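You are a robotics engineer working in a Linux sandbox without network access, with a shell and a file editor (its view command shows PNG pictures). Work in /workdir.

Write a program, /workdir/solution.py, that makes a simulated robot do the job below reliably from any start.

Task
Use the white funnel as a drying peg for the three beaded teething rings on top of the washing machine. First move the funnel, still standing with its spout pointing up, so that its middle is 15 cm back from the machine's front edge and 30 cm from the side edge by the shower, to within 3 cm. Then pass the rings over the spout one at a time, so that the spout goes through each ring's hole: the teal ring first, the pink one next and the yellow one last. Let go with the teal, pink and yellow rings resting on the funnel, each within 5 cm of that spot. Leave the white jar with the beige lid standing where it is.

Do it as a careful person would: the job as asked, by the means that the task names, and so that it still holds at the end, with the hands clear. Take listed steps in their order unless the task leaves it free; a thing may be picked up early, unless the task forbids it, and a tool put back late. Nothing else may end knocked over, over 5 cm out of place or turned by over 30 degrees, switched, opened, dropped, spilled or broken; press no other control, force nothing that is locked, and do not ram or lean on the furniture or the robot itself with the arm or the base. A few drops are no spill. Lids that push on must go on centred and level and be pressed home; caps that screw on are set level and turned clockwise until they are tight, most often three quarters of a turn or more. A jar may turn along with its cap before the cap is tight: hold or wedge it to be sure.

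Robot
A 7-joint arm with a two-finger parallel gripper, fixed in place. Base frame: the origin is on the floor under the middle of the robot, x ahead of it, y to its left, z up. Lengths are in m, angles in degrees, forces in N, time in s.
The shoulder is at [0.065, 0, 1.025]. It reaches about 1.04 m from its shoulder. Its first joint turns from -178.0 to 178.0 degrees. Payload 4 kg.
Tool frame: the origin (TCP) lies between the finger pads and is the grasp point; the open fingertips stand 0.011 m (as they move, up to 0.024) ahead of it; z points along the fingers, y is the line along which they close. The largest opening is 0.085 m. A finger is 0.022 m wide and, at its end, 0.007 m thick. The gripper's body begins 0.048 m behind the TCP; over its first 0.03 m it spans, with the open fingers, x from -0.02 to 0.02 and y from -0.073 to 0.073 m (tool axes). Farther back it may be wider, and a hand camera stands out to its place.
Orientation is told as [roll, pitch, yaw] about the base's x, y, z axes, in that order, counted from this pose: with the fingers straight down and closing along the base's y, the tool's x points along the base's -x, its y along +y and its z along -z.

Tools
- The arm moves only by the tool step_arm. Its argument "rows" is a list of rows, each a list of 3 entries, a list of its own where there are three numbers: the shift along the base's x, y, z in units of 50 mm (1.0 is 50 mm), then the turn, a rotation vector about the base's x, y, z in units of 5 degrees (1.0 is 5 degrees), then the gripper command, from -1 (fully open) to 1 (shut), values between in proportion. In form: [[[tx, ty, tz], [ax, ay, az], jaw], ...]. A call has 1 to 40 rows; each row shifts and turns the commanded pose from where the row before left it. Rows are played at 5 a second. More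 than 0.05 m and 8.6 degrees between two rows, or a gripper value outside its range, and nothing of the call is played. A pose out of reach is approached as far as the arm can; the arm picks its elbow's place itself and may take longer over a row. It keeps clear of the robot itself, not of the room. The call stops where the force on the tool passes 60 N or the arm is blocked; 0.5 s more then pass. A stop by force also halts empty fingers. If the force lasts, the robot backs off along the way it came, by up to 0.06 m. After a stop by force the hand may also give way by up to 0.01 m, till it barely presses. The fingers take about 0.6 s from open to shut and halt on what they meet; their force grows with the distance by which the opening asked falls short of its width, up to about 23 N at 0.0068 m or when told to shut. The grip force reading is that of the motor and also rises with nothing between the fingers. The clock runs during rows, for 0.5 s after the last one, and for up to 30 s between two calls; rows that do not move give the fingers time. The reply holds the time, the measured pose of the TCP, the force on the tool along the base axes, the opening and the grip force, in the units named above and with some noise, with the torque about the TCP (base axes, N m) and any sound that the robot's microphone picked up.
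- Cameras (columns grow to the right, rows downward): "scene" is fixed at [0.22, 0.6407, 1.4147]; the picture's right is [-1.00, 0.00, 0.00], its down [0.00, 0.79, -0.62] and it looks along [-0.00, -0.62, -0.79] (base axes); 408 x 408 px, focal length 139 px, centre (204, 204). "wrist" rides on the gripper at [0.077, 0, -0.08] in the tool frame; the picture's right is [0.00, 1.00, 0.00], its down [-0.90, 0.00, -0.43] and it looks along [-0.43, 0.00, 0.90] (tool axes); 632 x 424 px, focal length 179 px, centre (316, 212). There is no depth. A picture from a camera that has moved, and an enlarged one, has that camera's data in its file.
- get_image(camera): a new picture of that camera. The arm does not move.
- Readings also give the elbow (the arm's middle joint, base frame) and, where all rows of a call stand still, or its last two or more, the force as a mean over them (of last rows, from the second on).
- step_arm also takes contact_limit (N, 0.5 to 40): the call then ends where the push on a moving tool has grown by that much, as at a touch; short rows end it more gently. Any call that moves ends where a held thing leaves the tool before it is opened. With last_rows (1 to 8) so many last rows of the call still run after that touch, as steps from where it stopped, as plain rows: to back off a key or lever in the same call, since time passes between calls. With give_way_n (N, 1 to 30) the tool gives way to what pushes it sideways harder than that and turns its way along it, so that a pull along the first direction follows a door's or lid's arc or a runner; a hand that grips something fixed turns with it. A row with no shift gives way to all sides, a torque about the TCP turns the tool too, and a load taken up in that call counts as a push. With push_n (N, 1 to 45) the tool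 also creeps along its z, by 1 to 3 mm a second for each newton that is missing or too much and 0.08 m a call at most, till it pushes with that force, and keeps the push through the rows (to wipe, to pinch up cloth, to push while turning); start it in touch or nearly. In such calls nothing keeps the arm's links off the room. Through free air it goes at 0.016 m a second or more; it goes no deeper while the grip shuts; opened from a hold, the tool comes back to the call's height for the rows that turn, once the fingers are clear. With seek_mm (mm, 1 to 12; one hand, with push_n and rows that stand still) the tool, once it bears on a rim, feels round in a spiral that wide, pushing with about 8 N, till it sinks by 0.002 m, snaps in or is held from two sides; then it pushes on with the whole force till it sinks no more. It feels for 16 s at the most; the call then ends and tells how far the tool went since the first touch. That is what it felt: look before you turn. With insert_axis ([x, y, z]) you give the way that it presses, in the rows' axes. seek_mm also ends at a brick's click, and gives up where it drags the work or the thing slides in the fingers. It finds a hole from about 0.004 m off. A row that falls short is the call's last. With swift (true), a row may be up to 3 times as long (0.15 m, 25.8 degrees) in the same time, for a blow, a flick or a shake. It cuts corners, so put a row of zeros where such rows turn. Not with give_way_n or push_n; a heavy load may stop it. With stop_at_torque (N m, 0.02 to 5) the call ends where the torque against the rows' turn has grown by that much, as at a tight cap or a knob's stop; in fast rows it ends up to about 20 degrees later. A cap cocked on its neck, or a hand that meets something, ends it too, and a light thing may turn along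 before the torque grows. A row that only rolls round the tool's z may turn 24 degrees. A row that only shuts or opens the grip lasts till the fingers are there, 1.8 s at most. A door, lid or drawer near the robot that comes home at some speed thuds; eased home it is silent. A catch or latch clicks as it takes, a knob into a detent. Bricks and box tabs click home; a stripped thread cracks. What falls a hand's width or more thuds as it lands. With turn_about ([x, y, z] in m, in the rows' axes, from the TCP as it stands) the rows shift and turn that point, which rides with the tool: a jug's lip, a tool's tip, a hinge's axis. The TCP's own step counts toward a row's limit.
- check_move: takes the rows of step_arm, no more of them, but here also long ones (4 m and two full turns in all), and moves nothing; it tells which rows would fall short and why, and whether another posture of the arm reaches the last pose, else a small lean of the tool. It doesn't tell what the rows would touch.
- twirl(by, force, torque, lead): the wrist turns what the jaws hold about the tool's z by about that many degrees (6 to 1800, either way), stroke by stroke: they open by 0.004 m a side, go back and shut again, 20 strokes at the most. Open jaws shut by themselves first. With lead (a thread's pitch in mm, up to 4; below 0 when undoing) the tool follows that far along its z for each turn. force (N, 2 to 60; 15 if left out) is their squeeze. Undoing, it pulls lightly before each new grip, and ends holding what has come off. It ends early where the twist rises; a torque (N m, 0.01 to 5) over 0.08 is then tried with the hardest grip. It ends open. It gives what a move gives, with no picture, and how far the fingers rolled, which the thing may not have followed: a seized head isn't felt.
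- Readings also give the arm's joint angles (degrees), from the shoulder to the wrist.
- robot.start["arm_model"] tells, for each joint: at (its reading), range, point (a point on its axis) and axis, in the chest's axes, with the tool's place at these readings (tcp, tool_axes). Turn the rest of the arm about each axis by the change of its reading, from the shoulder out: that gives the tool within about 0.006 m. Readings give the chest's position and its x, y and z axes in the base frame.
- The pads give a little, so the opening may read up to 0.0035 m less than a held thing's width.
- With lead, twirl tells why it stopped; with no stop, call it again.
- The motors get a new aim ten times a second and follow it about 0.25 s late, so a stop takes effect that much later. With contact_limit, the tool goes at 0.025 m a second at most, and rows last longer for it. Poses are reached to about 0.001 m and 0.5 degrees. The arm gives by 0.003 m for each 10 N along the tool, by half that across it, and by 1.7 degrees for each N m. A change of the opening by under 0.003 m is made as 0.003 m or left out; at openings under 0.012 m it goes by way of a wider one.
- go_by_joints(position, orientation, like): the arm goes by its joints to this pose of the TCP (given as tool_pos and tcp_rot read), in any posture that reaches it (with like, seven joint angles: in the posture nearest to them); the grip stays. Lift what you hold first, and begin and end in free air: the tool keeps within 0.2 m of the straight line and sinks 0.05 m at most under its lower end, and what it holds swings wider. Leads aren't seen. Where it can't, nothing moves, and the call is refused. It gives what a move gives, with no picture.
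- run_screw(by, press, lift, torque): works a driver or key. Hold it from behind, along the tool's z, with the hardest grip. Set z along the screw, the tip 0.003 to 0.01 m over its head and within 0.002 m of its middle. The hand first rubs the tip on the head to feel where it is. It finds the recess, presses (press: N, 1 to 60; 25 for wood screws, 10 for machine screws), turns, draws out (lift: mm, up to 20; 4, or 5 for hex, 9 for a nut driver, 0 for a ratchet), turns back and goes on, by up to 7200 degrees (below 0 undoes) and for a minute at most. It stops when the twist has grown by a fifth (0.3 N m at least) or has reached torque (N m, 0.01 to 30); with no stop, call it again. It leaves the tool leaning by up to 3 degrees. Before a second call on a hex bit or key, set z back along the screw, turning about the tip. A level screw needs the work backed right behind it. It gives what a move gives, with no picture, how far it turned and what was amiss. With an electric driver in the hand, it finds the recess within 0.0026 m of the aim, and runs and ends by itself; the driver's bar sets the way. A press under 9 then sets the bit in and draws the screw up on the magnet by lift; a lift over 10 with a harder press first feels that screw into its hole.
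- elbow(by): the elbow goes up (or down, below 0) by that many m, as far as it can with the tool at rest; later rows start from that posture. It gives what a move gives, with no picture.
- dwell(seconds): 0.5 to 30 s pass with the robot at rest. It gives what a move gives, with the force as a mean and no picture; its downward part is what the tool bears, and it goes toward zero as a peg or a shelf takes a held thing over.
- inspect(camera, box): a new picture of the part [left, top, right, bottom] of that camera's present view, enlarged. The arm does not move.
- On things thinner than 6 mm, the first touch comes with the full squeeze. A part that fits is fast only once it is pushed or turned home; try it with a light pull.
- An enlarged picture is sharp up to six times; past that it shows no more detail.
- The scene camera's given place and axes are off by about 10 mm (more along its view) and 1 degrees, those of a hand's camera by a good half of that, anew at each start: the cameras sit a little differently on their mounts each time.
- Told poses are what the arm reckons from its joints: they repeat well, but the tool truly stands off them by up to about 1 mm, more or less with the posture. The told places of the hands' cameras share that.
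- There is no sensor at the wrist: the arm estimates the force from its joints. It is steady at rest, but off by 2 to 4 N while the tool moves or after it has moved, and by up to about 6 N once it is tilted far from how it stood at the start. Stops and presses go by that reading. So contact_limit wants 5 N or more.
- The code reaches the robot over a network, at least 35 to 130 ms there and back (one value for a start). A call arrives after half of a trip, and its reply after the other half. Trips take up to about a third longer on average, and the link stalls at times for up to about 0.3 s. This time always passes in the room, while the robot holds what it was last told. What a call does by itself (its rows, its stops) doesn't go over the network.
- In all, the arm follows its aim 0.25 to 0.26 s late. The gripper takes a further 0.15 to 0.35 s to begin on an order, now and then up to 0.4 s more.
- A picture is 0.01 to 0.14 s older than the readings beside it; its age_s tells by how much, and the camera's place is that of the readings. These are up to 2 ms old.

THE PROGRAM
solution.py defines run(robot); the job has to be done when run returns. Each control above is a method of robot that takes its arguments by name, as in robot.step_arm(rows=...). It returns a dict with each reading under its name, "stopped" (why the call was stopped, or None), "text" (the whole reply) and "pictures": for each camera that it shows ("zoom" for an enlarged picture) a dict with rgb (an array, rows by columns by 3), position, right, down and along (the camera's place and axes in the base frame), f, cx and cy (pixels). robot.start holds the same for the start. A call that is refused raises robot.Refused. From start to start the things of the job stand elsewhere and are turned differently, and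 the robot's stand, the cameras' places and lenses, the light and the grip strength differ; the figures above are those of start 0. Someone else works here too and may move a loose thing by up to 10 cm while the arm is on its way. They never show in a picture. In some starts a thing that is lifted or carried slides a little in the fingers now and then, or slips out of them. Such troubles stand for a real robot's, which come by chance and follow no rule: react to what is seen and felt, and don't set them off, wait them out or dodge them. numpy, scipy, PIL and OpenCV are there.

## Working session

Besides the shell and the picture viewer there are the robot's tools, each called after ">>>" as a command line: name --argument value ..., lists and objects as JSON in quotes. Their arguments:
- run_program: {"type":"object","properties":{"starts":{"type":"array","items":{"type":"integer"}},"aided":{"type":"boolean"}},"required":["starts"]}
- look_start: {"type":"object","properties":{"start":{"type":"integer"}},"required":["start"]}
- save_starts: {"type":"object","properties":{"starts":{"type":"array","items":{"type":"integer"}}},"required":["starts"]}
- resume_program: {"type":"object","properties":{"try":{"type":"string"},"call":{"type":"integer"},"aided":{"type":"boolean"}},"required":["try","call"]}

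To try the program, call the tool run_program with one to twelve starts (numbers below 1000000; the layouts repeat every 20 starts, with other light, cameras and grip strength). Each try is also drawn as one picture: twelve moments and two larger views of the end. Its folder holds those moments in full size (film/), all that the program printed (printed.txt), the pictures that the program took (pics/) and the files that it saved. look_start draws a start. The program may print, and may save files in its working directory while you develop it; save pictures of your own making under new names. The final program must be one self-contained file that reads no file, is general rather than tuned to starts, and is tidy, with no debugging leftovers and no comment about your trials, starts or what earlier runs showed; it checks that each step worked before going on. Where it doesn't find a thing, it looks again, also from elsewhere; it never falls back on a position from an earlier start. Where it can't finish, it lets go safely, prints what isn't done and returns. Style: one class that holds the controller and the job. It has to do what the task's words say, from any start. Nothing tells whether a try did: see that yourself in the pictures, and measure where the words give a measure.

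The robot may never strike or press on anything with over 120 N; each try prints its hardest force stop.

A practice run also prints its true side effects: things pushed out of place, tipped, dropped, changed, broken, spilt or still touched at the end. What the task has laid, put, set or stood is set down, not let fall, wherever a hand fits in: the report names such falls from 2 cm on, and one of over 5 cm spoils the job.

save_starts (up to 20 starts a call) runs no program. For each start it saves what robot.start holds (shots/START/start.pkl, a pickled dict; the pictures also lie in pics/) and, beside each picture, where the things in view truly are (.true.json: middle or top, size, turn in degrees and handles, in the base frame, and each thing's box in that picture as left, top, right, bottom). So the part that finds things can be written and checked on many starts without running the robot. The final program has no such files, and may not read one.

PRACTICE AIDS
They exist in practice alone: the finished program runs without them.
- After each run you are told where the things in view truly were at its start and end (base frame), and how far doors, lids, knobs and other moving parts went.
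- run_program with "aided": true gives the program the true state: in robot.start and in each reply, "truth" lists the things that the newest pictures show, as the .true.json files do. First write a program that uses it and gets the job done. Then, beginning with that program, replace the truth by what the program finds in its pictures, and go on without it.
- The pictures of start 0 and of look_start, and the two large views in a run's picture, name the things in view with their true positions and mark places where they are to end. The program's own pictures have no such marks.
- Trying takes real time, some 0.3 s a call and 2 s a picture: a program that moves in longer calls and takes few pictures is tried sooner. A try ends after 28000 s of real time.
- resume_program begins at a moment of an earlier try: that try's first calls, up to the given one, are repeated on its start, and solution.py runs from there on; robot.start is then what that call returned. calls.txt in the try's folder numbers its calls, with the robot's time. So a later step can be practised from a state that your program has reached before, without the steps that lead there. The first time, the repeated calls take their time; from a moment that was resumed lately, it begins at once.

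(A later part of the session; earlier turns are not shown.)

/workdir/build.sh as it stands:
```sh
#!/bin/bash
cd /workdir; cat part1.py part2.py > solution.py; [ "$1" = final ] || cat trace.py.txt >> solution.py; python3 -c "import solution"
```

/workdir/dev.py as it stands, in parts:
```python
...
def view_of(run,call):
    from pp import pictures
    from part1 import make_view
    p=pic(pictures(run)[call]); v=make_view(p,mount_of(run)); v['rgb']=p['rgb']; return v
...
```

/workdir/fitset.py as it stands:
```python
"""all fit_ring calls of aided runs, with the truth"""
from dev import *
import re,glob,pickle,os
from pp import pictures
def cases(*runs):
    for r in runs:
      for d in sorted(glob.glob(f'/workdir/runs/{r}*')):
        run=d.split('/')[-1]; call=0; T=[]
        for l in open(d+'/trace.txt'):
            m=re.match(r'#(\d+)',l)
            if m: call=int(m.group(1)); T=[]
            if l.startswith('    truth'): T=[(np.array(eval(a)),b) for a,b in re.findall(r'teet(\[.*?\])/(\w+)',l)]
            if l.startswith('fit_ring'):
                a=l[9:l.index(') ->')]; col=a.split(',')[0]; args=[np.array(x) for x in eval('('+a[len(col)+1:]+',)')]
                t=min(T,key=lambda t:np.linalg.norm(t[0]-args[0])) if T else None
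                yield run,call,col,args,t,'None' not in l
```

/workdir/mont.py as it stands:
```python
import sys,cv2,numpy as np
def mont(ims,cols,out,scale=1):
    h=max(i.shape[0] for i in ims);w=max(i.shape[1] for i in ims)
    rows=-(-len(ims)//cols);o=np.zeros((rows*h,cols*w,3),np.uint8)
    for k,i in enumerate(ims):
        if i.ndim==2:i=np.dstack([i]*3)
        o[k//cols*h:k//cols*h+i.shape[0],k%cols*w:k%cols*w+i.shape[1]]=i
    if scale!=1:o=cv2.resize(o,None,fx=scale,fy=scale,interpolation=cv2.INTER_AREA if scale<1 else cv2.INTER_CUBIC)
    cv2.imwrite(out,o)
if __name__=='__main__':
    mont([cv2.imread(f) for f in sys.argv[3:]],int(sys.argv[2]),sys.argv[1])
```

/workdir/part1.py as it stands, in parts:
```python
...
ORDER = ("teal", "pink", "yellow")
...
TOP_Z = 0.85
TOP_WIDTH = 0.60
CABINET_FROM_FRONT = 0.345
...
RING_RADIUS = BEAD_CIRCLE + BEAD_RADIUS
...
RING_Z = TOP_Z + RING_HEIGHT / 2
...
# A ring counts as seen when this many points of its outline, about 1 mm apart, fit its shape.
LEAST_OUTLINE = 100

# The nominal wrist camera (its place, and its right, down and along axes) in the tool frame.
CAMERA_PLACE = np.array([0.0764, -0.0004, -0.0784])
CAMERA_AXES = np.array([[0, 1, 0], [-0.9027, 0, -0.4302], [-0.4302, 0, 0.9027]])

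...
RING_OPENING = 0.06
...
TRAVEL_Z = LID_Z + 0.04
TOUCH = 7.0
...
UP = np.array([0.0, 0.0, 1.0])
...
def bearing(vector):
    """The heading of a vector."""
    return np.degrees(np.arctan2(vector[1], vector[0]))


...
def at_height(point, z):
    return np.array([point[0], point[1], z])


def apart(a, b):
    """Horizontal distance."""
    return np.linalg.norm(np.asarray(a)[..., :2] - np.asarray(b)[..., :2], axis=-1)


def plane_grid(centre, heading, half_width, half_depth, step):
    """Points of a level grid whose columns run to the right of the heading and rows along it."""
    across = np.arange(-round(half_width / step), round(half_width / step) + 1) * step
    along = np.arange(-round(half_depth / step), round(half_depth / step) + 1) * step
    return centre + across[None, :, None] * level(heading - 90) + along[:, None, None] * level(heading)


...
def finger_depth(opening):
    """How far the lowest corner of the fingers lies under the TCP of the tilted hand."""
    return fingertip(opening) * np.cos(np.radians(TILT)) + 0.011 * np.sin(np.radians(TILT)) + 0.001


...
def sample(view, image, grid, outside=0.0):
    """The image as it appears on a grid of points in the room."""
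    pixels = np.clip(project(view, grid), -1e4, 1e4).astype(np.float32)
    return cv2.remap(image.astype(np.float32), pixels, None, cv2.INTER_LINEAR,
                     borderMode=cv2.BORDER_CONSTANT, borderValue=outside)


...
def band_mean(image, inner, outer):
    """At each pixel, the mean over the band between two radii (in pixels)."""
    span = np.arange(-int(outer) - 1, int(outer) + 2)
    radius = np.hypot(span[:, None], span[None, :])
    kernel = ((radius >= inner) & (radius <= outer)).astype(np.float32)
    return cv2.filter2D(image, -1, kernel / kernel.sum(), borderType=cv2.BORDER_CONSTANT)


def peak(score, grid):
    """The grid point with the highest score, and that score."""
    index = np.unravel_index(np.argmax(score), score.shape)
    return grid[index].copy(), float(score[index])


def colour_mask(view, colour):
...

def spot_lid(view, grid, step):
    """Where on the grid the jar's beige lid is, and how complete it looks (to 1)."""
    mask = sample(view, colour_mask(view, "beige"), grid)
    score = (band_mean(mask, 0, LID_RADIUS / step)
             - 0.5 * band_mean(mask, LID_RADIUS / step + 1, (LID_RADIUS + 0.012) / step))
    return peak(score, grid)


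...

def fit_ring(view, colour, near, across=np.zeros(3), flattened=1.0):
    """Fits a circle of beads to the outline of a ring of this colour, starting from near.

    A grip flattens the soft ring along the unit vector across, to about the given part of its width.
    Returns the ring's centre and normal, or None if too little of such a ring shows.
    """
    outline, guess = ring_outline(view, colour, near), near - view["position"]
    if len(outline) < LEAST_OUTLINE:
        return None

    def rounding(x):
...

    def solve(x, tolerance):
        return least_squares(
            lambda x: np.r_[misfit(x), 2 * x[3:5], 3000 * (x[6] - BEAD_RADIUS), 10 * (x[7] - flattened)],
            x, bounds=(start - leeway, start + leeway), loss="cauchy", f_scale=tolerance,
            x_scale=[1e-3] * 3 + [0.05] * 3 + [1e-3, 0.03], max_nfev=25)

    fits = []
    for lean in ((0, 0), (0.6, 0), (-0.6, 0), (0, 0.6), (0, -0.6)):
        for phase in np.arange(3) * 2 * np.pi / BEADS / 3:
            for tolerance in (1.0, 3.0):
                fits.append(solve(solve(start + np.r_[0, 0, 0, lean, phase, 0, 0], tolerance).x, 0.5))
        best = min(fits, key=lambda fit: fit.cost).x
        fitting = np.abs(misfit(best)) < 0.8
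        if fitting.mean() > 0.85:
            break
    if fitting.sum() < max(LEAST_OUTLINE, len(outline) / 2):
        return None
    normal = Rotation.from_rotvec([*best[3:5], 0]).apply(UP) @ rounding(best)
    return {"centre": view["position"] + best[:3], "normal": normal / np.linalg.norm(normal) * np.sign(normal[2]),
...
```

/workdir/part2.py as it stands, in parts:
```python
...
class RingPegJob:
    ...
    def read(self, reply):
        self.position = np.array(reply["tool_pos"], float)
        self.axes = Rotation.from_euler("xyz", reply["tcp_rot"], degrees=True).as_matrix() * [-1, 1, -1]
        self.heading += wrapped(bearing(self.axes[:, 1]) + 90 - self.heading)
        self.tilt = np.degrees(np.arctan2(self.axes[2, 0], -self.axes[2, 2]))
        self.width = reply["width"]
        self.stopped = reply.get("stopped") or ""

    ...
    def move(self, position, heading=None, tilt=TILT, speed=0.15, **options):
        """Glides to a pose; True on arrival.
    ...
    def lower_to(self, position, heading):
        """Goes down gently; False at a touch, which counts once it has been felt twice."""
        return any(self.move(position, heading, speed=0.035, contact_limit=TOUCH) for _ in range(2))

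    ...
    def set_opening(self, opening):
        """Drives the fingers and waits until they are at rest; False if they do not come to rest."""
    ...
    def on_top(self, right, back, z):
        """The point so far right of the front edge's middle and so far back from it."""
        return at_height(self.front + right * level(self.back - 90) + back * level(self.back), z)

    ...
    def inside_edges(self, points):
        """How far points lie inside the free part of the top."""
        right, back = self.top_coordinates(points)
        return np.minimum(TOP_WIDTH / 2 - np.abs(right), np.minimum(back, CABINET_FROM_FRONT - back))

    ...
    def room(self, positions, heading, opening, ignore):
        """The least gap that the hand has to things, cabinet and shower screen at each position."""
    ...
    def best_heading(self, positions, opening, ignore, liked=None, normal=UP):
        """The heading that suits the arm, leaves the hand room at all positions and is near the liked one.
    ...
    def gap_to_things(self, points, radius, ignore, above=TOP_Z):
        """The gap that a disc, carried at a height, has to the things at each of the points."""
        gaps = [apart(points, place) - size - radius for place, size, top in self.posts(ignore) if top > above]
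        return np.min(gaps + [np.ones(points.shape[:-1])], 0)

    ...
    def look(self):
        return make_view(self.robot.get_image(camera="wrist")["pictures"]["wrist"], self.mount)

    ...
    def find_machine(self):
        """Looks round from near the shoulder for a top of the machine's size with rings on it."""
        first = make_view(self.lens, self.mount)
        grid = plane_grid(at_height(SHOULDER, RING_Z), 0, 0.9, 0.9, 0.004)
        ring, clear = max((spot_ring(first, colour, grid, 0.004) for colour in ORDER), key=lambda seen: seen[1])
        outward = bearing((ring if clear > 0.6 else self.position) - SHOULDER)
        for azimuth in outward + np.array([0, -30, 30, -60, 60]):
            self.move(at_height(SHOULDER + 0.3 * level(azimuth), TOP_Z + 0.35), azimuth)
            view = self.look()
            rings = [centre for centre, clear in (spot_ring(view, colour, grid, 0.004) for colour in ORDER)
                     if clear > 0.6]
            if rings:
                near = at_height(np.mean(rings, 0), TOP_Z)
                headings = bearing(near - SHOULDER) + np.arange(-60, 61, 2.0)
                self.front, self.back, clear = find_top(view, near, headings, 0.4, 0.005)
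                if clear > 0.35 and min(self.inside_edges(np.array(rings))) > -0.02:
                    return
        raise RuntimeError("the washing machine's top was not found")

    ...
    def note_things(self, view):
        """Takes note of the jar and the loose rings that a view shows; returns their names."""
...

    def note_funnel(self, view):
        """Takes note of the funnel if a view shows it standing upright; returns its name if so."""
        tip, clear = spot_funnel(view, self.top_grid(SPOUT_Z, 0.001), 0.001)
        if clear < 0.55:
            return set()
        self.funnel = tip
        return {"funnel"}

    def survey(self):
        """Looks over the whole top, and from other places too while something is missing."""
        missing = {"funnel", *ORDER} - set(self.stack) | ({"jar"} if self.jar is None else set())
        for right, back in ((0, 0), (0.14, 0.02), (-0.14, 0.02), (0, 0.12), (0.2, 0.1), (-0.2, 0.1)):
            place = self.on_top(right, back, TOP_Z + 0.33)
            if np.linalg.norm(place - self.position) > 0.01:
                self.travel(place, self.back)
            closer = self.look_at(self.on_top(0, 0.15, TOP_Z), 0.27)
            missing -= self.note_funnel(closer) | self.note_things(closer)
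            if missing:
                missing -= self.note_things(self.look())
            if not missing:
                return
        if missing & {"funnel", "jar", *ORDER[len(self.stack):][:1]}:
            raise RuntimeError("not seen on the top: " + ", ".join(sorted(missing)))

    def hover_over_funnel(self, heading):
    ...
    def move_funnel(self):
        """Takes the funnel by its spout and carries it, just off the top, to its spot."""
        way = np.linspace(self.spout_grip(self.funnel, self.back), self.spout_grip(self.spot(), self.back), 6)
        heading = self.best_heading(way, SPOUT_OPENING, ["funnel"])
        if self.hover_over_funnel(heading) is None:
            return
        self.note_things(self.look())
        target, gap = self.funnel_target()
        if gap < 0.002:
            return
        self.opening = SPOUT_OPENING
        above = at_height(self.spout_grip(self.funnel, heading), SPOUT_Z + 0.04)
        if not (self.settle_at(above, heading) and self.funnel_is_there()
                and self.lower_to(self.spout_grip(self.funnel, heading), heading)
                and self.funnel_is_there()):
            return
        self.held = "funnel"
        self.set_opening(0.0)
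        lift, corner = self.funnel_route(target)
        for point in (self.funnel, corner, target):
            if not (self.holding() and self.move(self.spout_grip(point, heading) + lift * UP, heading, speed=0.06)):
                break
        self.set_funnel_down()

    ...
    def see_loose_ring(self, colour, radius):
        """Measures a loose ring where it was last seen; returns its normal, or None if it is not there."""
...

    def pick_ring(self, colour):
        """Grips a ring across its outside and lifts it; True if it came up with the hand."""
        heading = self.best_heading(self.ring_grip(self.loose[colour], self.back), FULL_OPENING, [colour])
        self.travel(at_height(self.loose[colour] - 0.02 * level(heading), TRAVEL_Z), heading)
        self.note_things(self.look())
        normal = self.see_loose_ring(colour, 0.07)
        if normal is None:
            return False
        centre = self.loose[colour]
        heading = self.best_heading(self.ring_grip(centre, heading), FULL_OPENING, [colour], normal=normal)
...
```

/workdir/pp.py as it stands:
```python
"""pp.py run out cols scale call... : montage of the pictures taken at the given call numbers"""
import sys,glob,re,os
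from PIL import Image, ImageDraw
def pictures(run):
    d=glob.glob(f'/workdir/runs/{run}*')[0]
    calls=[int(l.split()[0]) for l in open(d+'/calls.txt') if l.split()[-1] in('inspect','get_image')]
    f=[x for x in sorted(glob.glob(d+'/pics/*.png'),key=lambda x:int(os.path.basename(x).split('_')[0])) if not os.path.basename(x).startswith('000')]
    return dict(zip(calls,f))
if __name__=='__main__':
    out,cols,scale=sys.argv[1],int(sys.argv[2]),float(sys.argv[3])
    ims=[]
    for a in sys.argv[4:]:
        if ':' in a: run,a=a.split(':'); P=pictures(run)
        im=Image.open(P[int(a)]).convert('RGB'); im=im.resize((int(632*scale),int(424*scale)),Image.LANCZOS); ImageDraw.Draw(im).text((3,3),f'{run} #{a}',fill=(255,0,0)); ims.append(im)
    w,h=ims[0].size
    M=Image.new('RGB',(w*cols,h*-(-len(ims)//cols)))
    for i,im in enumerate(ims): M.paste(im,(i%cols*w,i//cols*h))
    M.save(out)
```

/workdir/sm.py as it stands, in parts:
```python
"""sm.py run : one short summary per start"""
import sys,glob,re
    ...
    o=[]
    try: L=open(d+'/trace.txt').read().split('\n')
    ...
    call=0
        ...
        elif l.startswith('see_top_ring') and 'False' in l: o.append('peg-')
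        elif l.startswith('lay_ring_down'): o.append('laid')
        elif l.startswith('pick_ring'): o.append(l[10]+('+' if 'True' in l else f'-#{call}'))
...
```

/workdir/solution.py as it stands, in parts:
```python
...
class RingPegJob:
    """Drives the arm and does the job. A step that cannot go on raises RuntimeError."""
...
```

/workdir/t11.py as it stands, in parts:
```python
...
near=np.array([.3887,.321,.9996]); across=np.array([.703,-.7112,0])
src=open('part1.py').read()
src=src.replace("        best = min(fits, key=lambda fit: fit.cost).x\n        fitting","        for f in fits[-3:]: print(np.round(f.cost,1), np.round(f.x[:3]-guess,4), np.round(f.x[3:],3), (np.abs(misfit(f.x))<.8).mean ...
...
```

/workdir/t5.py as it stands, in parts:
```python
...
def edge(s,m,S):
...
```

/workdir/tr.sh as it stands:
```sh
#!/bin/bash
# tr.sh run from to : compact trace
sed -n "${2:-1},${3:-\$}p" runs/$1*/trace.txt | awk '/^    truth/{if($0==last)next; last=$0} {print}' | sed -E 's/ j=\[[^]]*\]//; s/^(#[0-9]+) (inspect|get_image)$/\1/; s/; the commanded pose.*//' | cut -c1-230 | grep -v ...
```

```bash
cd /workdir && export OMP_NUM_THREADS=1 OPENBLAS_NUM_THREADS=1 && python3 - <<'E'
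s=open('part1.py').read()
def rep(a,b):
    global s
    assert s.count(a)==1,(s.count(a),a)
    s=s.replace(a,b)
rep('''def fit_ring(view, colour, near, across=np.zeros(3), flattened=1.0):
    """Fits a circle of beads to the outline of a ring of this colour, starting from near.
''','''def fit_ring(view, colour, near, across=np.zeros(3), flattened=1.0):
    """Fits a circle of beads to the outline of a ring of this colour, starting from near.
''')
rep('''    for lean in ((0, 0), (0.6, 0), (-0.6, 0), (0, 0.6), (0, -0.6)):
''','''    for lean in LEANS:
        centre = at_height(near, max(near[2], TOP_Z + RING_RADIUS * np.sin(np.hypot(*lean))))
''')
rep('''solve(solve(start + np.r_[0, 0, 0, lean, phase, 0, 0], tolerance).x, 0.5))''','''solve(solve(start + np.r_[centre - near, lean, phase, 0, 0], tolerance).x, 0.5))''')
rep('''LEAST_OUTLINE = 100
''','''LEAST_OUTLINE = 100

# First guesses at how a ring leans, as rotation vectors (rad): flat, sloping, and standing on its edge.
LEANS = ((0, 0), (0.6, 0), (-0.6, 0), (0, 0.6), (0, -0.6), (1.5, 0), (1.06, 1.06), (0, 1.5), (-1.06, 1.06))
''')
open('part1.py','w').write(s)
E
cat > t17.py <<'E'
from fitset import *
import sys,time,part1,part1_v2
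from multiprocessing import Pool
def f(c):
    run,call,col,args,t,ok=c
    v=view_of(run,call); o=[]
    for M in (part1_v2,part1):
        t0=time.time(); r=M.fit_ring(v,col,*args); dt=time.time()-t0
        o.append('None %.1fs'%dt if r is None else f"{np.round((r['centre']-t[0])*1000,1)} lean {np.degrees(np.arccos(r['normal'][2])):.0f} az {part1.bearing(r['normal']):.0f} {r['n']} {dt:.1f}s")
    return run,call,col,len(args),t[1],o
C=[c for c in cases('012','013') if c[4] and 12<int(c[4][1])<168 and np.linalg.norm(c[4][0]-c[3][0])<.05]
for r in Pool(os.cpu_count()).map(f,C): print(*r)
E
python3 t17.py
```

```text
012_start40 62 teal 1 32 ['[-0.6  0.1  2.5] lean 32 az -147 (293, 293) 0.1s', '[-0.6  0.1  2.5] lean 32 az -147 (293, 293) 0.1s']
012_start40 65 teal 1 32 ['[-0.   0.1  2. ] lean 32 az -147 (240, 240) 0.1s', '[-0.   0.1  2. ] lean 32 az -147 (240, 240) 0.1s']
012_start40 79 teal 3 19 ['[-0.   0.6  3. ] lean 20 az -126 (239, 240) 0.2s', '[-0.   0.6  3. ] lean 20 az -126 (239, 240) 0.2s']
012_start40 82 teal 3 20 ['[0.1 0.8 2.8] lean 20 az -125 (235, 236) 0.2s', '[0.1 0.8 2.8] lean 20 az -125 (235, 236) 0.2s']
012_start40 84 teal 3 19 ['[0.3 0.6 2. ] lean 20 az -127 (194, 196) 0.2s', '[0.3 0.6 2. ] lean 20 az -127 (194, 196) 0.2s']
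012_start43 61 teal 1 39 ['[-0.4 -0.3  2.1] lean 39 az -89 (290, 290) 0.1s', '[-0.4 -0.3  2.1] lean 39 az -89 (290, 290) 0.1s']
012_start43 64 teal 1 39 ['[-0.3  0.3  2. ] lean 39 az -89 (259, 259) 0.3s', '[-0.3  0.3  2. ] lean 39 az -89 (259, 259) 0.3s']
012_start46 57 teal 1 48 ['[1.  1.2 3. ] lean 49 az -139 (264, 264) 0.1s', '[1.  1.2 3. ] lean 49 az -139 (264, 264) 0.1s']
012_start46 60 teal 1 48 ['[1.2 0.9 2.2] lean 49 az -139 (201, 201) 0.4s', '[1.2 0.9 2.2] lean 49 az -139 (201, 201) 0.3s']
012_start55 113 pink 1 167 ['None 0.0s', 'None 0.0s']
012_start55 176 yellow 1 16 ['[-0.1  0.9  0.7] lean 17 az -160 (291, 292) 0.1s', '[-0.1  0.9  0.7] lean 17 az -160 (291, 292) 0.1s']
012_start55 179 yellow 1 16 ['[0.  0.4 0. ] lean 16 az -160 (253, 253) 0.1s', '[0.  0.4 0. ] lean 16 az -160 (253, 253) 0.1s']
013_start40 204 yellow 1 14 ['[-0.4  0.3  1.2] lean 14 az 63 (367, 367) 0.1s', '[-0.4  0.3  1.2] lean 14 az 63 (367, 367) 0.1s']
013_start40 207 yellow 1 14 ['[-0.7  0.1  1.4] lean 14 az 60 (386, 387) 0.1s', '[-0.7  0.1  1.4] lean 14 az 60 (386, 387) 0.1s']
013_start41 62 teal 1 160 ['[0.8 0.7 2.1] lean 20 az 31 (314, 314) 0.1s', '[0.8 0.7 2.1] lean 20 az 31 (314, 314) 0.1s']
013_start41 65 teal 1 160 ['[0.7 0.7 3. ] lean 20 az 30 (319, 319) 0.1s', '[0.7 0.7 3. ] lean 20 az 30 (319, 319) 0.1s']
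013_start41 73 teal 3 161 ['[1.  0.7 3.2] lean 17 az 26 (212, 213) 0.1s', '[1.  0.7 3.2] lean 17 az 26 (212, 213) 0.1s']
013_start41 78 teal 3 161 ['[ 0.7 -0.2  2.4] lean 17 az -61 (317, 317) 0.1s', '[ 0.7 -0.2  2.4] lean 17 az -61 (317, 317) 0.1s']
013_start41 80 teal 3 161 ['[-0.1 -0.2  2.9] lean 18 az -61 (317, 317) 0.2s', '[-0.1 -0.2  2.9] lean 18 az -61 (317, 317) 0.2s']
013_start41 82 teal 3 161 ['[ 0.5 -0.6  2.6] lean 17 az -61 (312, 312) 0.1s', '[ 0.5 -0.6  2.6] lean 17 az -61 (312, 312) 0.1s']
013_start41 124 pink 1 160 ['[0.6 0.5 1.1] lean 18 az 30 (329, 331) 0.1s', '[0.6 0.5 1.1] lean 18 az 30 (329, 331) 0.1s']
013_start41 127 pink 1 160 ['[0.9 0.3 2.7] lean 19 az 25 (341, 341) 0.1s', '[0.9 0.3 2.7] lean 19 az 25 (341, 341) 0.1s']
013_start41 134 pink 3 162 ['[0.5 0.8 2.4] lean 16 az 26 (269, 269) 0.1s', '[0.5 0.8 2.4] lean 16 az 26 (269, 269) 0.1s']
013_start41 140 pink 3 161 ['[ 0.1 -0.2  2.4] lean 18 az -71 (334, 337) 0.1s', '[ 0.1 -0.2  2.4] lean 18 az -71 (334, 337) 0.1s']
013_start41 142 pink 3 161 ['[ 0.4 -0.2  1.7] lean 18 az -65 (334, 335) 0.1s', '[ 0.4 -0.2  1.7] lean 18 az -65 (334, 335) 0.1s']
013_start41 144 pink 3 162 ['[ 0.8 -0.8  2.7] lean 18 az -67 (279, 280) 0.1s', '[ 0.8 -0.8  2.7] lean 18 az -67 (279, 280) 0.1s']
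013_start43 67 teal 1 53 ['[ 0.2 -1.4  3.7] lean 54 az 147 (253, 253) 0.5s', '[ 0.2 -1.4  3.7] lean 54 az 147 (253, 253) 0.9s']
013_start43 70 teal 1 53 ['[ 0.3 -1.2  2. ] lean 54 az 147 (189, 189) 1.0s', '[ 0.3 -1.2  2. ] lean 54 az 147 (189, 189) 1.1s']
013_start43 86 teal 1 51 ['[ 0.4 -1.2  3.4] lean 51 az 146 (259, 259) 0.5s', '[ 0.4 -1.2  3.4] lean 51 az 146 (259, 259) 0.6s']
013_start43 89 teal 1 51 ['[ 0.5 -1.3  3. ] lean 52 az 146 (189, 190) 0.9s', '[ 0.5 -1.3  3. ] lean 52 az 146 (189, 190) 0.9s']
013_start43 96 teal 3 47 ['[ 10.  -10.6  46.3] lean 81 az -35 (119, 163) 1.1s', '[  9.8 -11.7  48. ] lean 81 az -35 (122, 163) 1.9s']
013_start46 60 teal 1 52 ['[1.2 0.1 2.7] lean 53 az 147 (255, 257) 0.6s', '[1.2 0.1 2.7] lean 53 az 147 (255, 257) 0.6s']
013_start46 63 teal 1 52 ['[0.6 0.1 1.4] lean 53 az 147 (188, 191) 1.0s', '[0.6 0.1 1.4] lean 53 az 147 (188, 191) 1.0s']
013_start52 61 teal 1 160 ['[0.3 0.8 2.4] lean 20 az 20 (352, 352) 0.1s', '[0.3 0.8 2.4] lean 20 az 20 (352, 352) 0.1s']
013_start52 64 teal 1 160 ['[0.5 0.7 2.4] lean 20 az 20 (351, 351) 0.1s', '[0.5 0.7 2.4] lean 20 az 20 (351, 351) 0.1s']
013_start52 71 teal 3 161 ['[0.4 0.2 2.5] lean 17 az 21 (295, 295) 0.1s', '[0.4 0.2 2.5] lean 17 az 21 (295, 295) 0.1s']
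013_start52 76 teal 3 162 ['[ 1.2 -0.6  2.8] lean 18 az -20 (316, 316) 0.1s', '[ 1.2 -0.6  2.8] lean 18 az -20 (316, 316) 0.1s']
013_start52 78 teal 3 161 ['[ 0.8 -0.6  2.2] lean 18 az -21 (313, 313) 0.1s', '[ 0.8 -0.6  2.2] lean 18 az -21 (313, 313) 0.1s']
013_start52 80 teal 3 161 ['[ 0.2 -0.8  2.1] lean 18 az -23 (318, 318) 0.1s', '[ 0.2 -0.8  2.1] lean 18 az -23 (318, 318) 0.1s']
013_start52 187 yellow 1 32 ['[-0.1 -0.2  1.9] lean 33 az 135 (351, 354) 0.1s', '[-0.1 -0.2  1.9] lean 33 az 135 (351, 354) 0.1s']
013_start52 190 yellow 1 32 ['[ 0.1 -0.7  1.6] lean 32 az 134 (296, 303) 0.1s', '[ 0.1 -0.7  1.6] lean 32 az 134 (296, 303) 0.1s']
013_start52 197 yellow 3 27 ['[ 0.8 -0.1  0.5] lean 28 az 137 (240, 240) 0.5s', '[ 0.8 -0.1  0.5] lean 28 az 137 (240, 240) 0.5s']
013_start55 72 teal 1 90 ['[-1.   1.4  3.1] lean 90 az -7 (179, 180) 1.0s', '[-1.   1.4  3.1] lean 90 az -7 (179, 180) 0.4s']
013_start55 75 teal 1 90 ['None 1.1s', '[16.3 13.8 58.3] lean 75 az 173 (108, 163) 1.9s']
013_start55 93 teal 1 90 ['[-0.9  2.8 16.2] lean 71 az -5 (119, 179) 1.1s', '[-1.2  1.2  2.7] lean 90 az -6 (178, 179) 0.4s']
013_start55 96 teal 1 90 ['[-3.8  1.   4.7] lean 52 az 171 (116, 195) 1.1s', '[0.5 0.5 2.6] lean 90 az 173 (195, 195) 1.7s']
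013_start55 104 teal 3 90 ['None 1.0s', 'None 1.9s']
013_start55 128 teal 1 90 ['[-0.4  1.5  5.3] lean 90 az -7 (170, 170) 0.4s', 'None 1.9s']
013_start55 131 teal 1 90 ['[-3.   0.6  6.4] lean 53 az 171 (115, 193) 1.1s', '[ 0.2 -0.1  1.7] lean 90 az 173 (191, 193) 1.5s']
013_start55 139 teal 3 90 ['[-0.9 -0.3 -1.9] lean 89 az -8 (156, 156) 0.8s', '[-0.9 -0.3 -1.9] lean 89 az -8 (156, 156) 0.8s']
013_start55 163 teal 1 90 ['[0.5 1.2 4.9] lean 90 az 174 (166, 166) 0.4s', '[0.5 1.2 4.9] lean 90 az 174 (166, 166) 0.9s']
013_start55 166 teal 1 90 ['[-2.1  0.1  9.5] lean 51 az 173 (115, 195) 1.1s', '[ 0.7 -0.5  1.4] lean 90 az 174 (195, 195) 1.5s']
013_start55 175 teal 3 90 ['[-4.7  1.5 25.4] lean 39 az 171 (100, 152) 1.0s', '[-4.7  1.5 25.4] lean 39 az 171 (100, 152) 2.1s']
013_start55 199 teal 1 90 ['[-0.   1.5  5.5] lean 90 az -5 (169, 171) 0.9s', 'None 2.0s']
013_start55 202 teal 1 90 ['[-1.9  0.6 10.7] lean 52 az 175 (117, 194) 1.1s', '[0.5 0.2 1.6] lean 90 az 175 (194, 194) 1.6s']
013_start55 209 teal 3 90 ['[18.6 -0.8 67.5] lean 29 az 177 (114, 156) 1.1s', '[21.5 -0.4 55.4] lean 50 az 174 (115, 156) 2.0s']
013_start55 233 teal 1 90 ['[-0.2  2.   5.8] lean 90 az 176 (168, 169) 1.0s', '[-0.1  1.9  6.3] lean 90 az -4 (166, 169) 0.5s']
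013_start55 236 teal 1 90 ['[0.4 0.2 1.3] lean 90 az 176 (191, 191) 1.3s', '[0.4 0.2 1.3] lean 90 az 176 (191, 191) 1.3s']
013_start55 243 teal 3 90 ['[22.3  0.3 50.3] lean 44 az 177 (128, 176) 1.2s', '[-0.3 -0.4 -1.3] lean 89 az -3 (175, 176) 1.9s']
013_start55 267 teal 1 90 ['[0.2 1.6 6.8] lean 90 az 178 (164, 166) 0.7s', '[ 0.  11.3 33.1] lean 89 az -1 (120, 166) 2.3s']
013_start55 284 teal 1 90 ['None 1.0s', '[0.5 1.4 6.1] lean 90 az -2 (163, 166) 1.9s']
013_start55 301 teal 1 90 ['[0.3 1.9 8.3] lean 90 az 178 (158, 166) 1.1s', '[0.3 1.9 8.3] lean 90 az 178 (158, 166) 1.0s']
013_start55 318 teal 1 90 ['[0.2 1.6 6. ] lean 90 az 178 (166, 166) 0.6s', 'None 2.2s']
013_start55 321 teal 1 90 ['[-1.7  0.8  8.4] lean 51 az 178 (106, 193) 1.1s', '[ 1.1 -0.1  1.3] lean 90 az 178 (193, 193) 1.6s']
013_start55 328 teal 3 90 ['[ 1.9 -2.3 28.8] lean 80 az -0 (104, 147) 1.1s', '[ 1.9 -2.3 28.8] lean 80 az -0 (104, 147) 2.0s']
013_start55 352 teal 1 90 ['None 1.2s', 'None 2.1s']
013_start55 355 teal 1 90 ['[-3.4  0.5  5.3] lean 51 az 177 (112, 207) 1.3s', '[0.5 0.3 1.9] lean 90 az 178 (204, 207) 1.8s']
013_start55 362 teal 3 90 ['[-5.1  0.9 25.4] lean 41 az 177 (101, 154) 1.3s', '[-5.1  0.9 25.4] lean 41 az 177 (101, 154) 2.1s']
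013_start55 386 teal 1 90 ['None 1.3s', '[-0.9 11.3 31.9] lean 90 az 0 (130, 169) 2.2s']
013_start55 403 teal 1 90 ['[-0.5  1.9  4.4] lean 90 az -180 (168, 169) 0.8s', '[-0.5  1.9  4.3] lean 90 az -180 (168, 169) 1.6s']
013_start55 420 teal 1 90 ['None 1.1s', '[-0.4  1.7  4.5] lean 90 az -180 (169, 169) 0.6s']
013_start55 423 teal 1 90 ['[-3.4  0.5  6.6] lean 50 az 180 (123, 199) 1.0s', '[0.2 0.3 1.3] lean 90 az -180 (199, 199) 1.7s']
013_start55 430 teal 3 90 ['[ 2.5 -1.1 30.3] lean 81 az 2 (107, 145) 1.0s', '[ 2.5 -1.1 30.3] lean 81 az 2 (107, 145) 1.9s']
013_start55 454 teal 1 90 ['[-0.4  1.9  4.9] lean 89 az -179 (172, 172) 0.8s', '[-0.4  1.7  4.7] lean 89 az -179 (171, 172) 0.4s']
013_start55 471 teal 1 90 ['None 1.0s', '[-0.2  2.   3.9] lean 90 az -179 (166, 169) 2.1s']
013_start55 474 teal 1 90 ['[-4.   0.1  3.2] lean 54 az 180 (122, 190) 1.2s', '[0.3 0.2 1.1] lean 89 az -179 (190, 190) 1.9s']
013_start55 483 teal 3 90 ['None 1.2s', '[ 0.2 -0.2 -0.8] lean 90 az -179 (157, 157) 1.8s']
013_start55 507 teal 1 90 ['None 1.2s', '[-0.4  1.   4.2] lean 90 az -178 (172, 174) 2.0s']
013_start55 510 teal 1 90 ['[-4.2 -0.6  3.7] lean 51 az -178 (119, 206) 1.2s', '[ 0.5 -0.3  1.8] lean 90 az -178 (206, 206) 1.8s']
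013_start55 517 teal 3 89 ['[ 9.8  3.9 36.9] lean 66 az 104 (109, 154) 1.3s', '[-1.2 -0.4 -3.3] lean 90 az -175 (151, 154) 2.1s']
013_start55 541 teal 1 90 ['[-0.7  1.1  3.8] lean 90 az -177 (165, 166) 1.0s', 'None 2.2s']
013_start55 544 teal 1 90 ['[-3.9 -0.3  5.4] lean 50 az -179 (116, 193) 1.2s', '[ 0.2 -0.5  1.6] lean 90 az -176 (193, 193) 1.8s']
013_start55 553 teal 3 89 ['[12.6 -3.6 51.1] lean 88 az -1 (103, 144) 1.2s', '[12.6 -3.6 51.1] lean 88 az -1 (103, 144) 1.7s']
013_start55 577 teal 1 90 ['[-0.2  1.8  5. ] lean 90 az -176 (161, 167) 0.8s', '[-0.2  1.8  5. ] lean 90 az -176 (161, 167) 1.5s']
013_start55 594 teal 1 90 ['[0.  1.6 3.4] lean 90 az -176 (166, 166) 1.0s', '[0.  1.6 3.4] lean 90 az -176 (166, 166) 1.8s']
013_start55 612 teal 1 90 ['[-0.4  1.8  2.3] lean 89 az -176 (164, 164) 0.8s', '[-1.  11.9 30.9] lean 90 az 4 (126, 164) 2.3s']
013_start55 629 teal 1 90 ['[-0.4  1.9  4.1] lean 89 az -176 (164, 165) 0.3s', '[-0.4  1.9  4.1] lean 89 az -176 (164, 165) 0.3s']
013_start55 632 teal 1 90 ['[-4.2  0.   2.5] lean 53 az -177 (124, 193) 1.2s', '[0.6 0.3 1.8] lean 90 az -176 (193, 193) 1.8s']
013_start55 639 teal 3 90 ['None 1.2s', '[-1.1 -0.1 -2.1] lean 90 az 5 (155, 156) 1.8s']
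```

```bash
cd /workdir && export OMP_NUM_THREADS=1 OPENBLAS_NUM_THREADS=1 && cp part1_v2.py part1.py && python3 - <<'E'
s=open('part1.py').read()
def rep(a,b):
    global s
    assert s.count(a)==1,(s.count(a),a)
    s=s.replace(a,b)
rep('''def spot_lid(view, grid, step):
''','''def spot_beads(view, colour, grid, step):
    """The grid points of a patch of this colour that may be a ring in any attitude, or None."""
    mask = sample(view, colour_mask(view, colour), grid)
    middle, share = peak(band_mean(mask, 0, RING_RADIUS / step), grid)
    return grid[(mask > 0.5) & (apart(grid, middle) < RING_RADIUS + 0.015)] if share > 0.15 else None


def spot_lid(view, grid, step):
''')
open('part1.py','w').write(s)
s=open('part2.py').read()
rep('''    def note_funnel(self, view):
''','''    def note_beads(self, view, colours):
        """Takes note of rings that show only as a patch, as one on its edge does; returns their names."""
        grid = plane_grid(self.on_top(0, CABINET_FROM_FRONT / 2, RING_Z), self.back,
                          TOP_WIDTH / 2, CABINET_FROM_FRONT / 2, 0.002)
        patches = {colour: spot_beads(view, colour, grid, 0.002) for colour in colours}
        seen = {colour: beads.mean(0) for colour, beads in patches.items() if beads is not None}
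        self.loose.update(seen)
        return set(seen)

    def note_funnel(self, view):
''')
rep('''        for right, back in ((0, 0), (0.14''','''        glimpsed = set()
        for right, back in ((0, 0), (0.14''')
rep('''                return
        if missing & {"funnel", "jar", *ORDER[len(self.stack):][:1]}:
''','''                return
            glimpsed |= self.note_beads(closer, missing.intersection(ORDER) - glimpsed)
        missing -= glimpsed
        if missing & {"funnel", "jar", *ORDER[len(self.stack):][:1]}:
''')
rep('''    def pick_ring(self, colour):
''','''    def tip_over(self, view, colour):
        """Nudges a ring flat, to the side with more room, if the view from above shows it on its edge; True if so."""
        grid = plane_grid(at_height(self.loose[colour], TOP_Z + RING_RADIUS), 0, 0.07, 0.07, 0.001)
        beads = spot_beads(view, colour, grid, 0.001)
        if beads is None:
            return False
        spread, ways = np.linalg.eigh(np.cov(beads[:, :2].T))
        if np.sqrt(spread[0]) > 0.01:
            return False
        centre, sides = beads.mean(0), np.outer([1, -1], np.r_[ways[:, 0], 0])
        lying = centre + RING_RADIUS * sides
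        side = sides[np.argmax(np.minimum(self.gap_to_things(lying, RING_RADIUS, [colour]),
                                          3 * (self.inside_edges(lying) - RING_RADIUS)))]
        start, end = way = centre + np.outer([-0.03, 0.012], side) + (0.01 + finger_depth(0.0)) * UP
        heading = self.best_heading(way, 0.0, [colour])
        if self.room(way, heading, 0.0, [colour]).min() < 0:
            return False
        self.set_opening(0.0)
        if (self.move(at_height(start, TRAVEL_Z), heading) and self.move(start + 0.04 * UP, heading, speed=0.1)
                and self.lower_to(start, heading)):
            self.move(end, heading, speed=0.035, contact_limit=TOUCH)
        return True

    def pick_ring(self, colour):
''')
rep('''        self.note_things(self.look())
        normal = self.see_loose_ring(colour, 0.07)
''','''        view = self.look()
        self.note_things(view)
        if self.tip_over(view, colour):
            return False
        normal = self.see_loose_ring(colour, 0.07)
''')
open('part2.py','w').write(s)
s=open('trace.py.txt').read()
rep("('see_top_ring', ","('tip_over', 'note_beads', 'see_top_ring', ")
open('trace.py.txt','w').write(s)
s=open('inject.py.txt').read()
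rep("self.set_opening(RING_OPENING)","self.set_opening(0.0)")
open('inject.py.txt','w').write(s)
s=open('sm.py').read()
rep("        elif l.startswith('lay_ring_down')","        elif l.startswith('tip_over') and 'True' in l: o.append('TIP')\n        elif l.startswith('lay_ring_down')")
open('sm.py','w').write(s)
E
cat > t18.py <<'E'
from dev import *
from part1 import *
import re,glob,collections
# thinness of the patch in the wide picture taken over each ring
G=collections.defaultdict(list)
for d in sorted(glob.glob('runs/01[0-4]*')):
    run=d.split('/')[-1]; L=open(d+'/trace.txt').read().split('\n'); last=None
    for i,l in enumerate(L):
        m=re.match(r'#(\d+) get_image',l)
        if m: last=(int(m.group(1)),i)
        if l.startswith('fit_ring') and last and i-last[1]<=5:
            col=l[9:].split(',')[0]; near=np.array(eval(re.search(r'\[.*?\]',l).group(0)))
            T=[(np.array(eval(a)),int(b)) for a,b in re.findall(r'teet(\[.*?\])/(\d+)',L[last[1]+1])]
            if not T: continue
            t=min(T,key=lambda t:np.linalg.norm(t[0]-near))
            v=view_of(run,last[0]); grid=plane_grid(at_height(near,TOP_Z+RING_RADIUS),0,.07,.07,.001)
            b=spot_beads(v,col,grid,.001)
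            if b is None: print('none',run,last,col,t); continue
            s,w=np.linalg.eigh(np.cov(b[:,:2].T))
            G[min(t[1],180-t[1])//10*10].append([*np.sqrt(s)*1000,apart(b.mean(0),t[0])*1000])
for k,a in sorted(G.items()): a=np.array(a); print(k,len(a),a.min(0).round(1),a.max(0).round(1))
E
python3 t18.py; grep -n get_image runs/013_start55/calls.txt | sed -n 4,9p;  grep -n get_image runs/013_start43/calls.txt | tail -7
```

```text
0 120 [17.8 18.   1.1] [19.5 19.5  4.3]
10 2 [17.3 18.5  2. ] [18.3 18.8  4.7]
20 3 [18.6 18.9  1.1] [18.8 19.1  1.8]
30 3 [15.1 19.1  2.4] [16.1 19.4  3.3]
40 1 [12.5 19.3  3.6] [12.5 19.3  3.6]
50 3 [11.8 19.   3.3] [12.3 19.3  3.4]
90 22 [ 4.6 19.3  0.3] [ 6.5 19.9  2.4]
29:29 42.5 s get_image
58:58 79.4 s get_image
61:61 81.6 s get_image
64:64 84.8 s get_image
67:67 87.1 s get_image
71:71 93.7 s get_image
220:220 325.0 s get_image
250:250 364.9 s get_image
253:253 367.2 s get_image
256:256 370.4 s get_image
259:259 372.9 s get_image
262:262 375.5 s get_image
265:265 379.5 s get_image
```

```bash
cd /workdir && ./build.sh && cat >> solution.py <<'E'

_init = RingPegJob.__init__
def _i(self, robot):
    _init(self, robot)
    if robot.start['clock'] > 300: self.stack = ['teal', 'pink']
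RingPegJob.__init__ = _i
E
```

```text
(no output)
```

>>> resume_program --try "013_start55" --call 58 --aided true

```text
start 55: the program ran to its end; ended at 552 s after 357 calls; force stops 0; side effects: teether tipped; teething ring was let fall 3 cm into its place; picture: runs/016_start55/film.png
truly, at the start (base frame, m): funnel middle [0.505, 0.204, 0.912], turned 44.0 degrees; washer top top [0.394, 0.327, 0.85], turned -45.0 degrees; teething ring middle [0.181, 0.433, 0.858], turned -106.0 degrees; teething ring middle [0.254, 0.545, 0.858], turned -175.0 degrees; teething ring middle [0.297, 0.269, 0.858], turned 147.0 degrees; scent bead jar middle [0.508, 0.382, 0.917], turned 41.0 degrees; jar lid middle [0.508, 0.382, 0.991], turned 41.0 degrees; washer program dial middle [0.271, 0.205, 0.783], turned to 0.0 degrees (shut 0.0, open 310.0); toilet roll middle [0.674, 0.431, 1.027], turned 147.0 degrees; toilet roll middle [0.758, 0.348, 1.027], turned -119.0 degrees; toilet roll middle [0.606, 0.506, 1.172], turned -25.0 degrees; toilet roll middle [0.596, 0.517, 1.027], turned 53.0 degrees; toilet roll middle [0.672, 0.432, 0.929], turned 100.0 degrees; toilet roll middle [0.591, 0.515, 0.929], turned 6.0 degrees
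truly, at the end (base frame, m): funnel middle [0.396, 0.318, 0.912], turned 43.0 degrees; washer top top [0.394, 0.327, 0.85], turned -45.0 degrees; teething ring middle [0.293, 0.383, 0.858], turned -130.0 degrees; teething ring middle [0.254, 0.545, 0.858], turned -175.0 degrees; teething ring middle [0.297, 0.269, 0.858], turned 147.0 degrees; scent bead jar middle [0.508, 0.382, 0.917], turned 41.0 degrees; jar lid middle [0.508, 0.382, 0.991], turned 41.0 degrees; toilet roll middle [0.509, 0.594, 1.027], turned -41.0 degrees; washer program dial middle [0.271, 0.205, 0.783], turned to 0.0 degrees (shut 0.0, open 310.0); toilet roll middle [0.512, 0.6, 0.929], turned -88.0 degrees; toilet roll middle [0.596, 0.517, 1.027], turned 53.0 degrees; toilet roll middle [0.503, 0.6, 1.172], turned -72.0 degrees; toilet roll middle [0.591, 0.515, 0.929], turned 6.0 degrees; toilet roll middle [0.42, 0.687, 0.929], turned -135.0 degrees; toilet roll middle [0.606, 0.506, 1.172], turned -25.0 degrees; toilet roll middle [0.674, 0.431, 1.027], turned 147.0 degrees
truly, parts that move: washer program dial turns from 0 (shut) to 310 (open) degrees: 0 at the start, 0 to 0 on the way, 0 at the end; detergent drawer slides from 0 (shut) to 170 (open) mm: 0 at the start, 0 to 0 on the way, 0 at the end; washer door turns from 0 (shut) to 125 (open) degrees: 0 at the start, 0 to 0 on the way, 0 at the end
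Stopped: too many tries came to nothing. Not in place: teal, pink, yellow.
```

>>> resume_program --try "013_start43" --call 250 --aided true

```text
start 43: the program ran to its end; ended at 455 s after 66 calls; force stops 0; side effects: teether tipped; teether tipped; picture: runs/017_start43/film.png
truly, at the start (base frame, m): funnel middle [0.508, 0.291, 0.912], turned -126.0 degrees; washer top top [0.5, 0.363, 0.85], turned -45.0 degrees; teething ring middle [0.292, 0.496, 0.858], turned -176.0 degrees; teething ring middle [0.472, 0.559, 0.858], turned -29.0 degrees; teething ring middle [0.39, 0.433, 0.858], turned -25.0 degrees; scent bead jar middle [0.684, 0.325, 0.917], turned 9.0 degrees; detergent drawer middle [0.302, 0.464, 0.764], slid to 0.0 (shut 0.0, open 0.17); washer program dial middle [0.377, 0.24, 0.783], turned to 0.0 degrees (shut 0.0, open 310.0)
truly, at the end (base frame, m): funnel middle [0.506, 0.349, 0.912], turned -122.0 degrees; washer top top [0.5, 0.363, 0.85], turned -45.0 degrees; teething ring middle [0.505, 0.35, 0.918], turned 44.0 degrees; teething ring middle [0.504, 0.351, 0.935], turned -174.0 degrees; teething ring middle [0.505, 0.349, 0.952], turned -173.0 degrees; scent bead jar middle [0.684, 0.325, 0.917], turned 9.0 degrees; jar lid middle [0.684, 0.325, 0.991], turned 9.0 degrees; washer program dial middle [0.377, 0.24, 0.783], turned to 0.0 degrees (shut 0.0, open 310.0)
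truly, parts that move: detergent drawer slides from 0 (shut) to 170 (open) mm: 0 at the start, 0 to 0 on the way, 0 at the end; washer program dial turns from 0 (shut) to 310 (open) degrees: 0 at the start, 0 to 0 on the way, 0 at the end; washer door turns from 0 (shut) to 125 (open) degrees: 0 at the start, 0 to 0 on the way, 0 at the end
Done: the funnel is 13 mm from its spot and bears the rings in the order teal, pink, yellow.
```

```bash
cd /workdir && python3 sm.py 016; python3 sm.py 017; ./tr.sh 016_start55 1 110
```

```text
016_start55 cal0.83 TIP t-#27 t+ T-#45 laid t+ T-#67 laid t-#86 t-#96 t-#109 t-#121 t-#133 t-#147 t-#159 t-#172 t-#184 t-#198 t-#212 t-#226 t-#240 t-#254 t-#268 t-#282 t-#296 t-#310 t+ T-#331 laid t-#346 t-#356 | Stopped: too many tries came to nothing. Not in place: teal, pink, yellow.
017_start43 cal0.98 TIP y-#31 y+ ok | Done: the funnel is 13 mm from its spot and bears the rings in the order teal, pink, yellow.
#1 t=81.6 n=7 [0.1629, 0.2839, 1.1999] [-0.1, 19.9, -109.1] F[-1.4, -1.5, 0.9] w=0.0851 g=0.1  
    truth funn[0.396, 0.318, 0.912]/0 teet[0.323, 0.35, 0.882]/90 teet[0.254, 0.545, 0.858]/0 teet[0.297, 0.269, 0.858]/0
find_top() -> ([0.2833, 0.2125, 0.85], 44.3, 0.7692)
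#3 t=85.3 n=11 [0.4195, 0.345, 1.057] [0.4, 50.1, -135.2] F[-1.6, -0.9, 2.2] w=0.0851 g=0.1  
fit_mount() -> ([-0.0021, -0.0043, -0.0014, -0.0051, 0.0003, 0.0033], 0.8393)
#5 t=88.4 n=9 [0.2834, 0.2122, 1.1803] [0.1, 19.9, -136.0] F[-2.0, 1.3, 0.6] w=0.0851 g=0.0  
find_top() -> ([0.2848, 0.2196, 0.85], 44.8, 0.8435)
spot_funnel() -> ([0.3961, 0.3189, 0.975], 1.01)
note_things() -> {'pink', 'yellow', 'jar'}
note_things() -> {'pink', 'yellow', 'jar'}
note_beads({view}, {'teal'}) -> {'teal'}
#9 t=91.0 n=6 [0.3977, 0.1348, 1.1801] [0.0, 19.8, -134.9] F[-2.2, 0.2, 0.1] w=0.0851 g=0.0  
spot_funnel() -> ([0.3954, 0.3196, 0.975], 0.8718)
note_things() -> {'pink', 'yellow', 'jar'}
note_things() -> {'pink', 'yellow', 'jar'}
note_beads({view}, set()) -> set()
#12 t=94.2 n=11 [0.2004, 0.333, 1.18] [0.1, 20.1, -135.2] F[-1.1, 0.4, -0.8] w=0.0851 g=0.0  
spot_funnel() -> ([0.3968, 0.3182, 0.975], 0.8136)
note_things() -> {'pink', 'yellow', 'jar'}
note_things() -> {'pink', 'yellow', 'jar'}
note_beads({view}, set()) -> set()
#15 t=96.6 n=7 [0.3707, 0.3035, 1.18] [0.0, 20.1, -135.2] F[-2.0, -0.2, -0.2] w=0.0851 g=0.1  
spot_funnel() -> ([0.3961, 0.3189, 0.975], 0.8197)
note_things() -> {'pink', 'yellow'}
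note_things() -> {'pink', 'yellow', 'jar'}
note_beads({view}, set()) -> set()
#18 t=99.3 n=8 [0.4964, 0.1485, 1.18] [0.0, 20.1, -135.2] F[-1.2, 1.5, 1.0] w=0.0851 g=0.0  
spot_funnel() -> ([0.3961, 0.3189, 0.975], 0.9335)
note_things() -> {'pink', 'yellow', 'teal', 'jar'}
survey() -> None
best_heading() -> 128.1
#20 t=103.8 n=18 [0.3212, 0.3475, 1.0368] [0.0, 19.8, -51.9] F[-0.5, -0.8, 0.3] w=0.0851 g=0.0  
note_things() -> {'pink', 'yellow'}
best_heading() -> 32.64
#22 t=106.1 n=3 [0.3212, 0.3473, 1.0367] [-0.1, 19.8, -52.0] F[-0.5, -0.6, 0.5] w=0.0 g=17.8  
#23 t=107.3 n=3 [0.3212, 0.3473, 1.0367] [-0.1, 19.8, -52.0] F[-0.4, -0.8, 0.5] w=0.0 g=18.2  
#24 t=112.1 n=21 [0.3531, 0.3468, 1.037] [-0.2, 20.1, -147.5] F[0.4, 0.7, 1.1] w=0.0 g=17.5  
#25 t=113.6 n=5 [0.3536, 0.3478, 0.9638] [-0.1, 20.0, -147.5] F[-1.1, 0.2, 1.1] w=0.0 g=17.6  
#26 t=116.1 n=7c [0.3528, 0.3476, 0.9254] [-0.1, 20.0, -147.5] F[-2.0, -0.8, 1.1] w=0.0 g=18.0  
#27 t=118.8 n=7c [0.311, 0.3527, 0.9244] [0.4, 20.0, -147.2] F[0.7, -0.9, 1.2] w=0.0 g=17.9  
tip_over({view}, teal) -> True
pick_ring(teal) -> False
#28 t=120.9 n=5 [0.3108, 0.3523, 1.0375] [-0.3, 20.3, -147.4] F[0.4, 0.2, -0.7] w=0.0 g=17.7  
#29 t=123.1 n=8 [0.2847, 0.2192, 1.1794] [0.2, 19.8, -135.1] F[-3.0, 2.0, -1.4] w=0.0847 g=0.0  
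    truth funn[0.396, 0.318, 0.912]/0 teet[0.281, 0.355, 0.858]/180 teet[0.254, 0.545, 0.858]/0 teet[0.297, 0.269, 0.858]/0
spot_funnel() -> ([0.3968, 0.3182, 0.975], 1.103)
note_things() -> {'pink', 'yellow', 'teal', 'jar'}
survey() -> None
best_heading() -> 122.9
#31 t=127.5 n=17 [0.2931, 0.3417, 1.0368] [-0.2, 19.8, -57.0] F[-3.4, 0.1, 1.4] w=0.0847 g=0.0  
note_things() -> {'pink', 'yellow', 'teal', 'jar'}
tip_over({view}, teal) -> False
fit_ring(teal, [0.2803, 0.3561, 0.8585]) -> {centre=[0.2804, 0.3561, 0.862] normal=[0.0028, 0.0041, 1.0] n=(343, 344) s=1}
best_heading() -> 126.5
#34 t=128.9 n=2 [0.2819, 0.3534, 1.0369] [0.2, 20.2, -53.3] F[-0.9, -0.6, 0.1] w=0.0847 g=0.1  
#35 t=131.1 n=8 [0.2819, 0.3538, 0.9011] [-0.1, 19.8, -53.9] F[-1.0, -0.1, 0.9] w=0.0847 g=0.1  
fit_ring(teal, [0.2804, 0.3561, 0.8585]) -> {centre=[0.2807, 0.3556, 0.8612] normal=[0.0109, -0.0122, 0.9999] n=(334, 334) s=1}
#37 t=132.3 n=2 [0.2827, 0.3532, 0.8893] [0.0, 20.3, -53.4] F[-0.2, -1.0, 0.6] w=0.0847 g=0.1  
#38 t=133.8 n=4c [0.2824, 0.3529, 0.8714] [-0.1, 19.8, -53.4] F[0.5, -1.2, 0.7] w=0.0847 g=0.1  
#39 t=135.3 n=3 [0.2832, 0.3532, 0.8723] [-0.1, 19.9, -53.4] F[0.6, -2.0, 2.8] w=0.0619 g=4.9  
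#40 t=136.3 n=2 [0.2816, 0.353, 0.8743] [0.2, 19.8, -53.6] F[-0.5, -2.8, 0.8] w=0.0511 g=16.2  
#41 t=137.5 n=3 [0.2819, 0.3527, 0.8751] [0.4, 19.8, -53.6] F[-0.4, -2.8, 2.8] w=0.0451 g=21.3  
#42 t=138.6 n=3 [0.282, 0.3528, 0.8751] [0.4, 19.8, -53.5] F[-0.4, -2.6, 1.9] w=0.0451 g=21.5  
#43 t=140.2 n=5 [0.2824, 0.3531, 0.9059] [-0.2, 19.9, -53.8] F[-0.5, -0.5, -1.9] w=0.0451 g=22.2  
pick_ring(teal) -> True
    truth funn[0.396, 0.318, 0.912]/0 teet[0.281, 0.355, 0.889]/179 teet[0.254, 0.545, 0.858]/0 teet[0.297, 0.269, 0.858]/0
fit_ring(teal, [0.2806, 0.3555, 0.8932], [0.8063, 0.5916, -0.0033], 0.6833) -> {centre=[0.2808, 0.3556, 0.8923] normal=[-0.0199, -0.0588, 0.9981] n=(194, 196) s=0.6897}
best_heading() -> -36.21
#45 t=144.1 n=34 [0.2908, 0.3645, 0.9067] [0.0, 20.4, -104.7] F[-0.7, -1.4, -0.1] w=0.0451 g=21.3  ['out of reach, approached as far as the arm can: row 13 (row 13: joint 1 at its end (1 is at the shoulder); short by 0.001 m and 3
carry_ring([0.3044, 0.3858, 0.975], -36.21) -> False
thread_ring() -> False
free_place(teal) -> [0.2712, 0.3893, 0.8585]
best_heading() -> 74.21
#46 t=144.9 n=3 [0.2909, 0.3643, 0.9067] [0.0, 20.4, -104.7] F[-0.5, -1.1, -0.1] w=0.0448 g=21.3  ['out of reach, approached as far as the arm can: row 1 (row 1: joint 1 at its end (1 is at the shoulder); short by 0.015 m and 1.0 
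carry_ring([0.2704, 0.3864, 0.8742], 74.21) -> False
free_place(teal) -> [0.2712, 0.3893, 0.8585]
best_heading() -> 74.21
```

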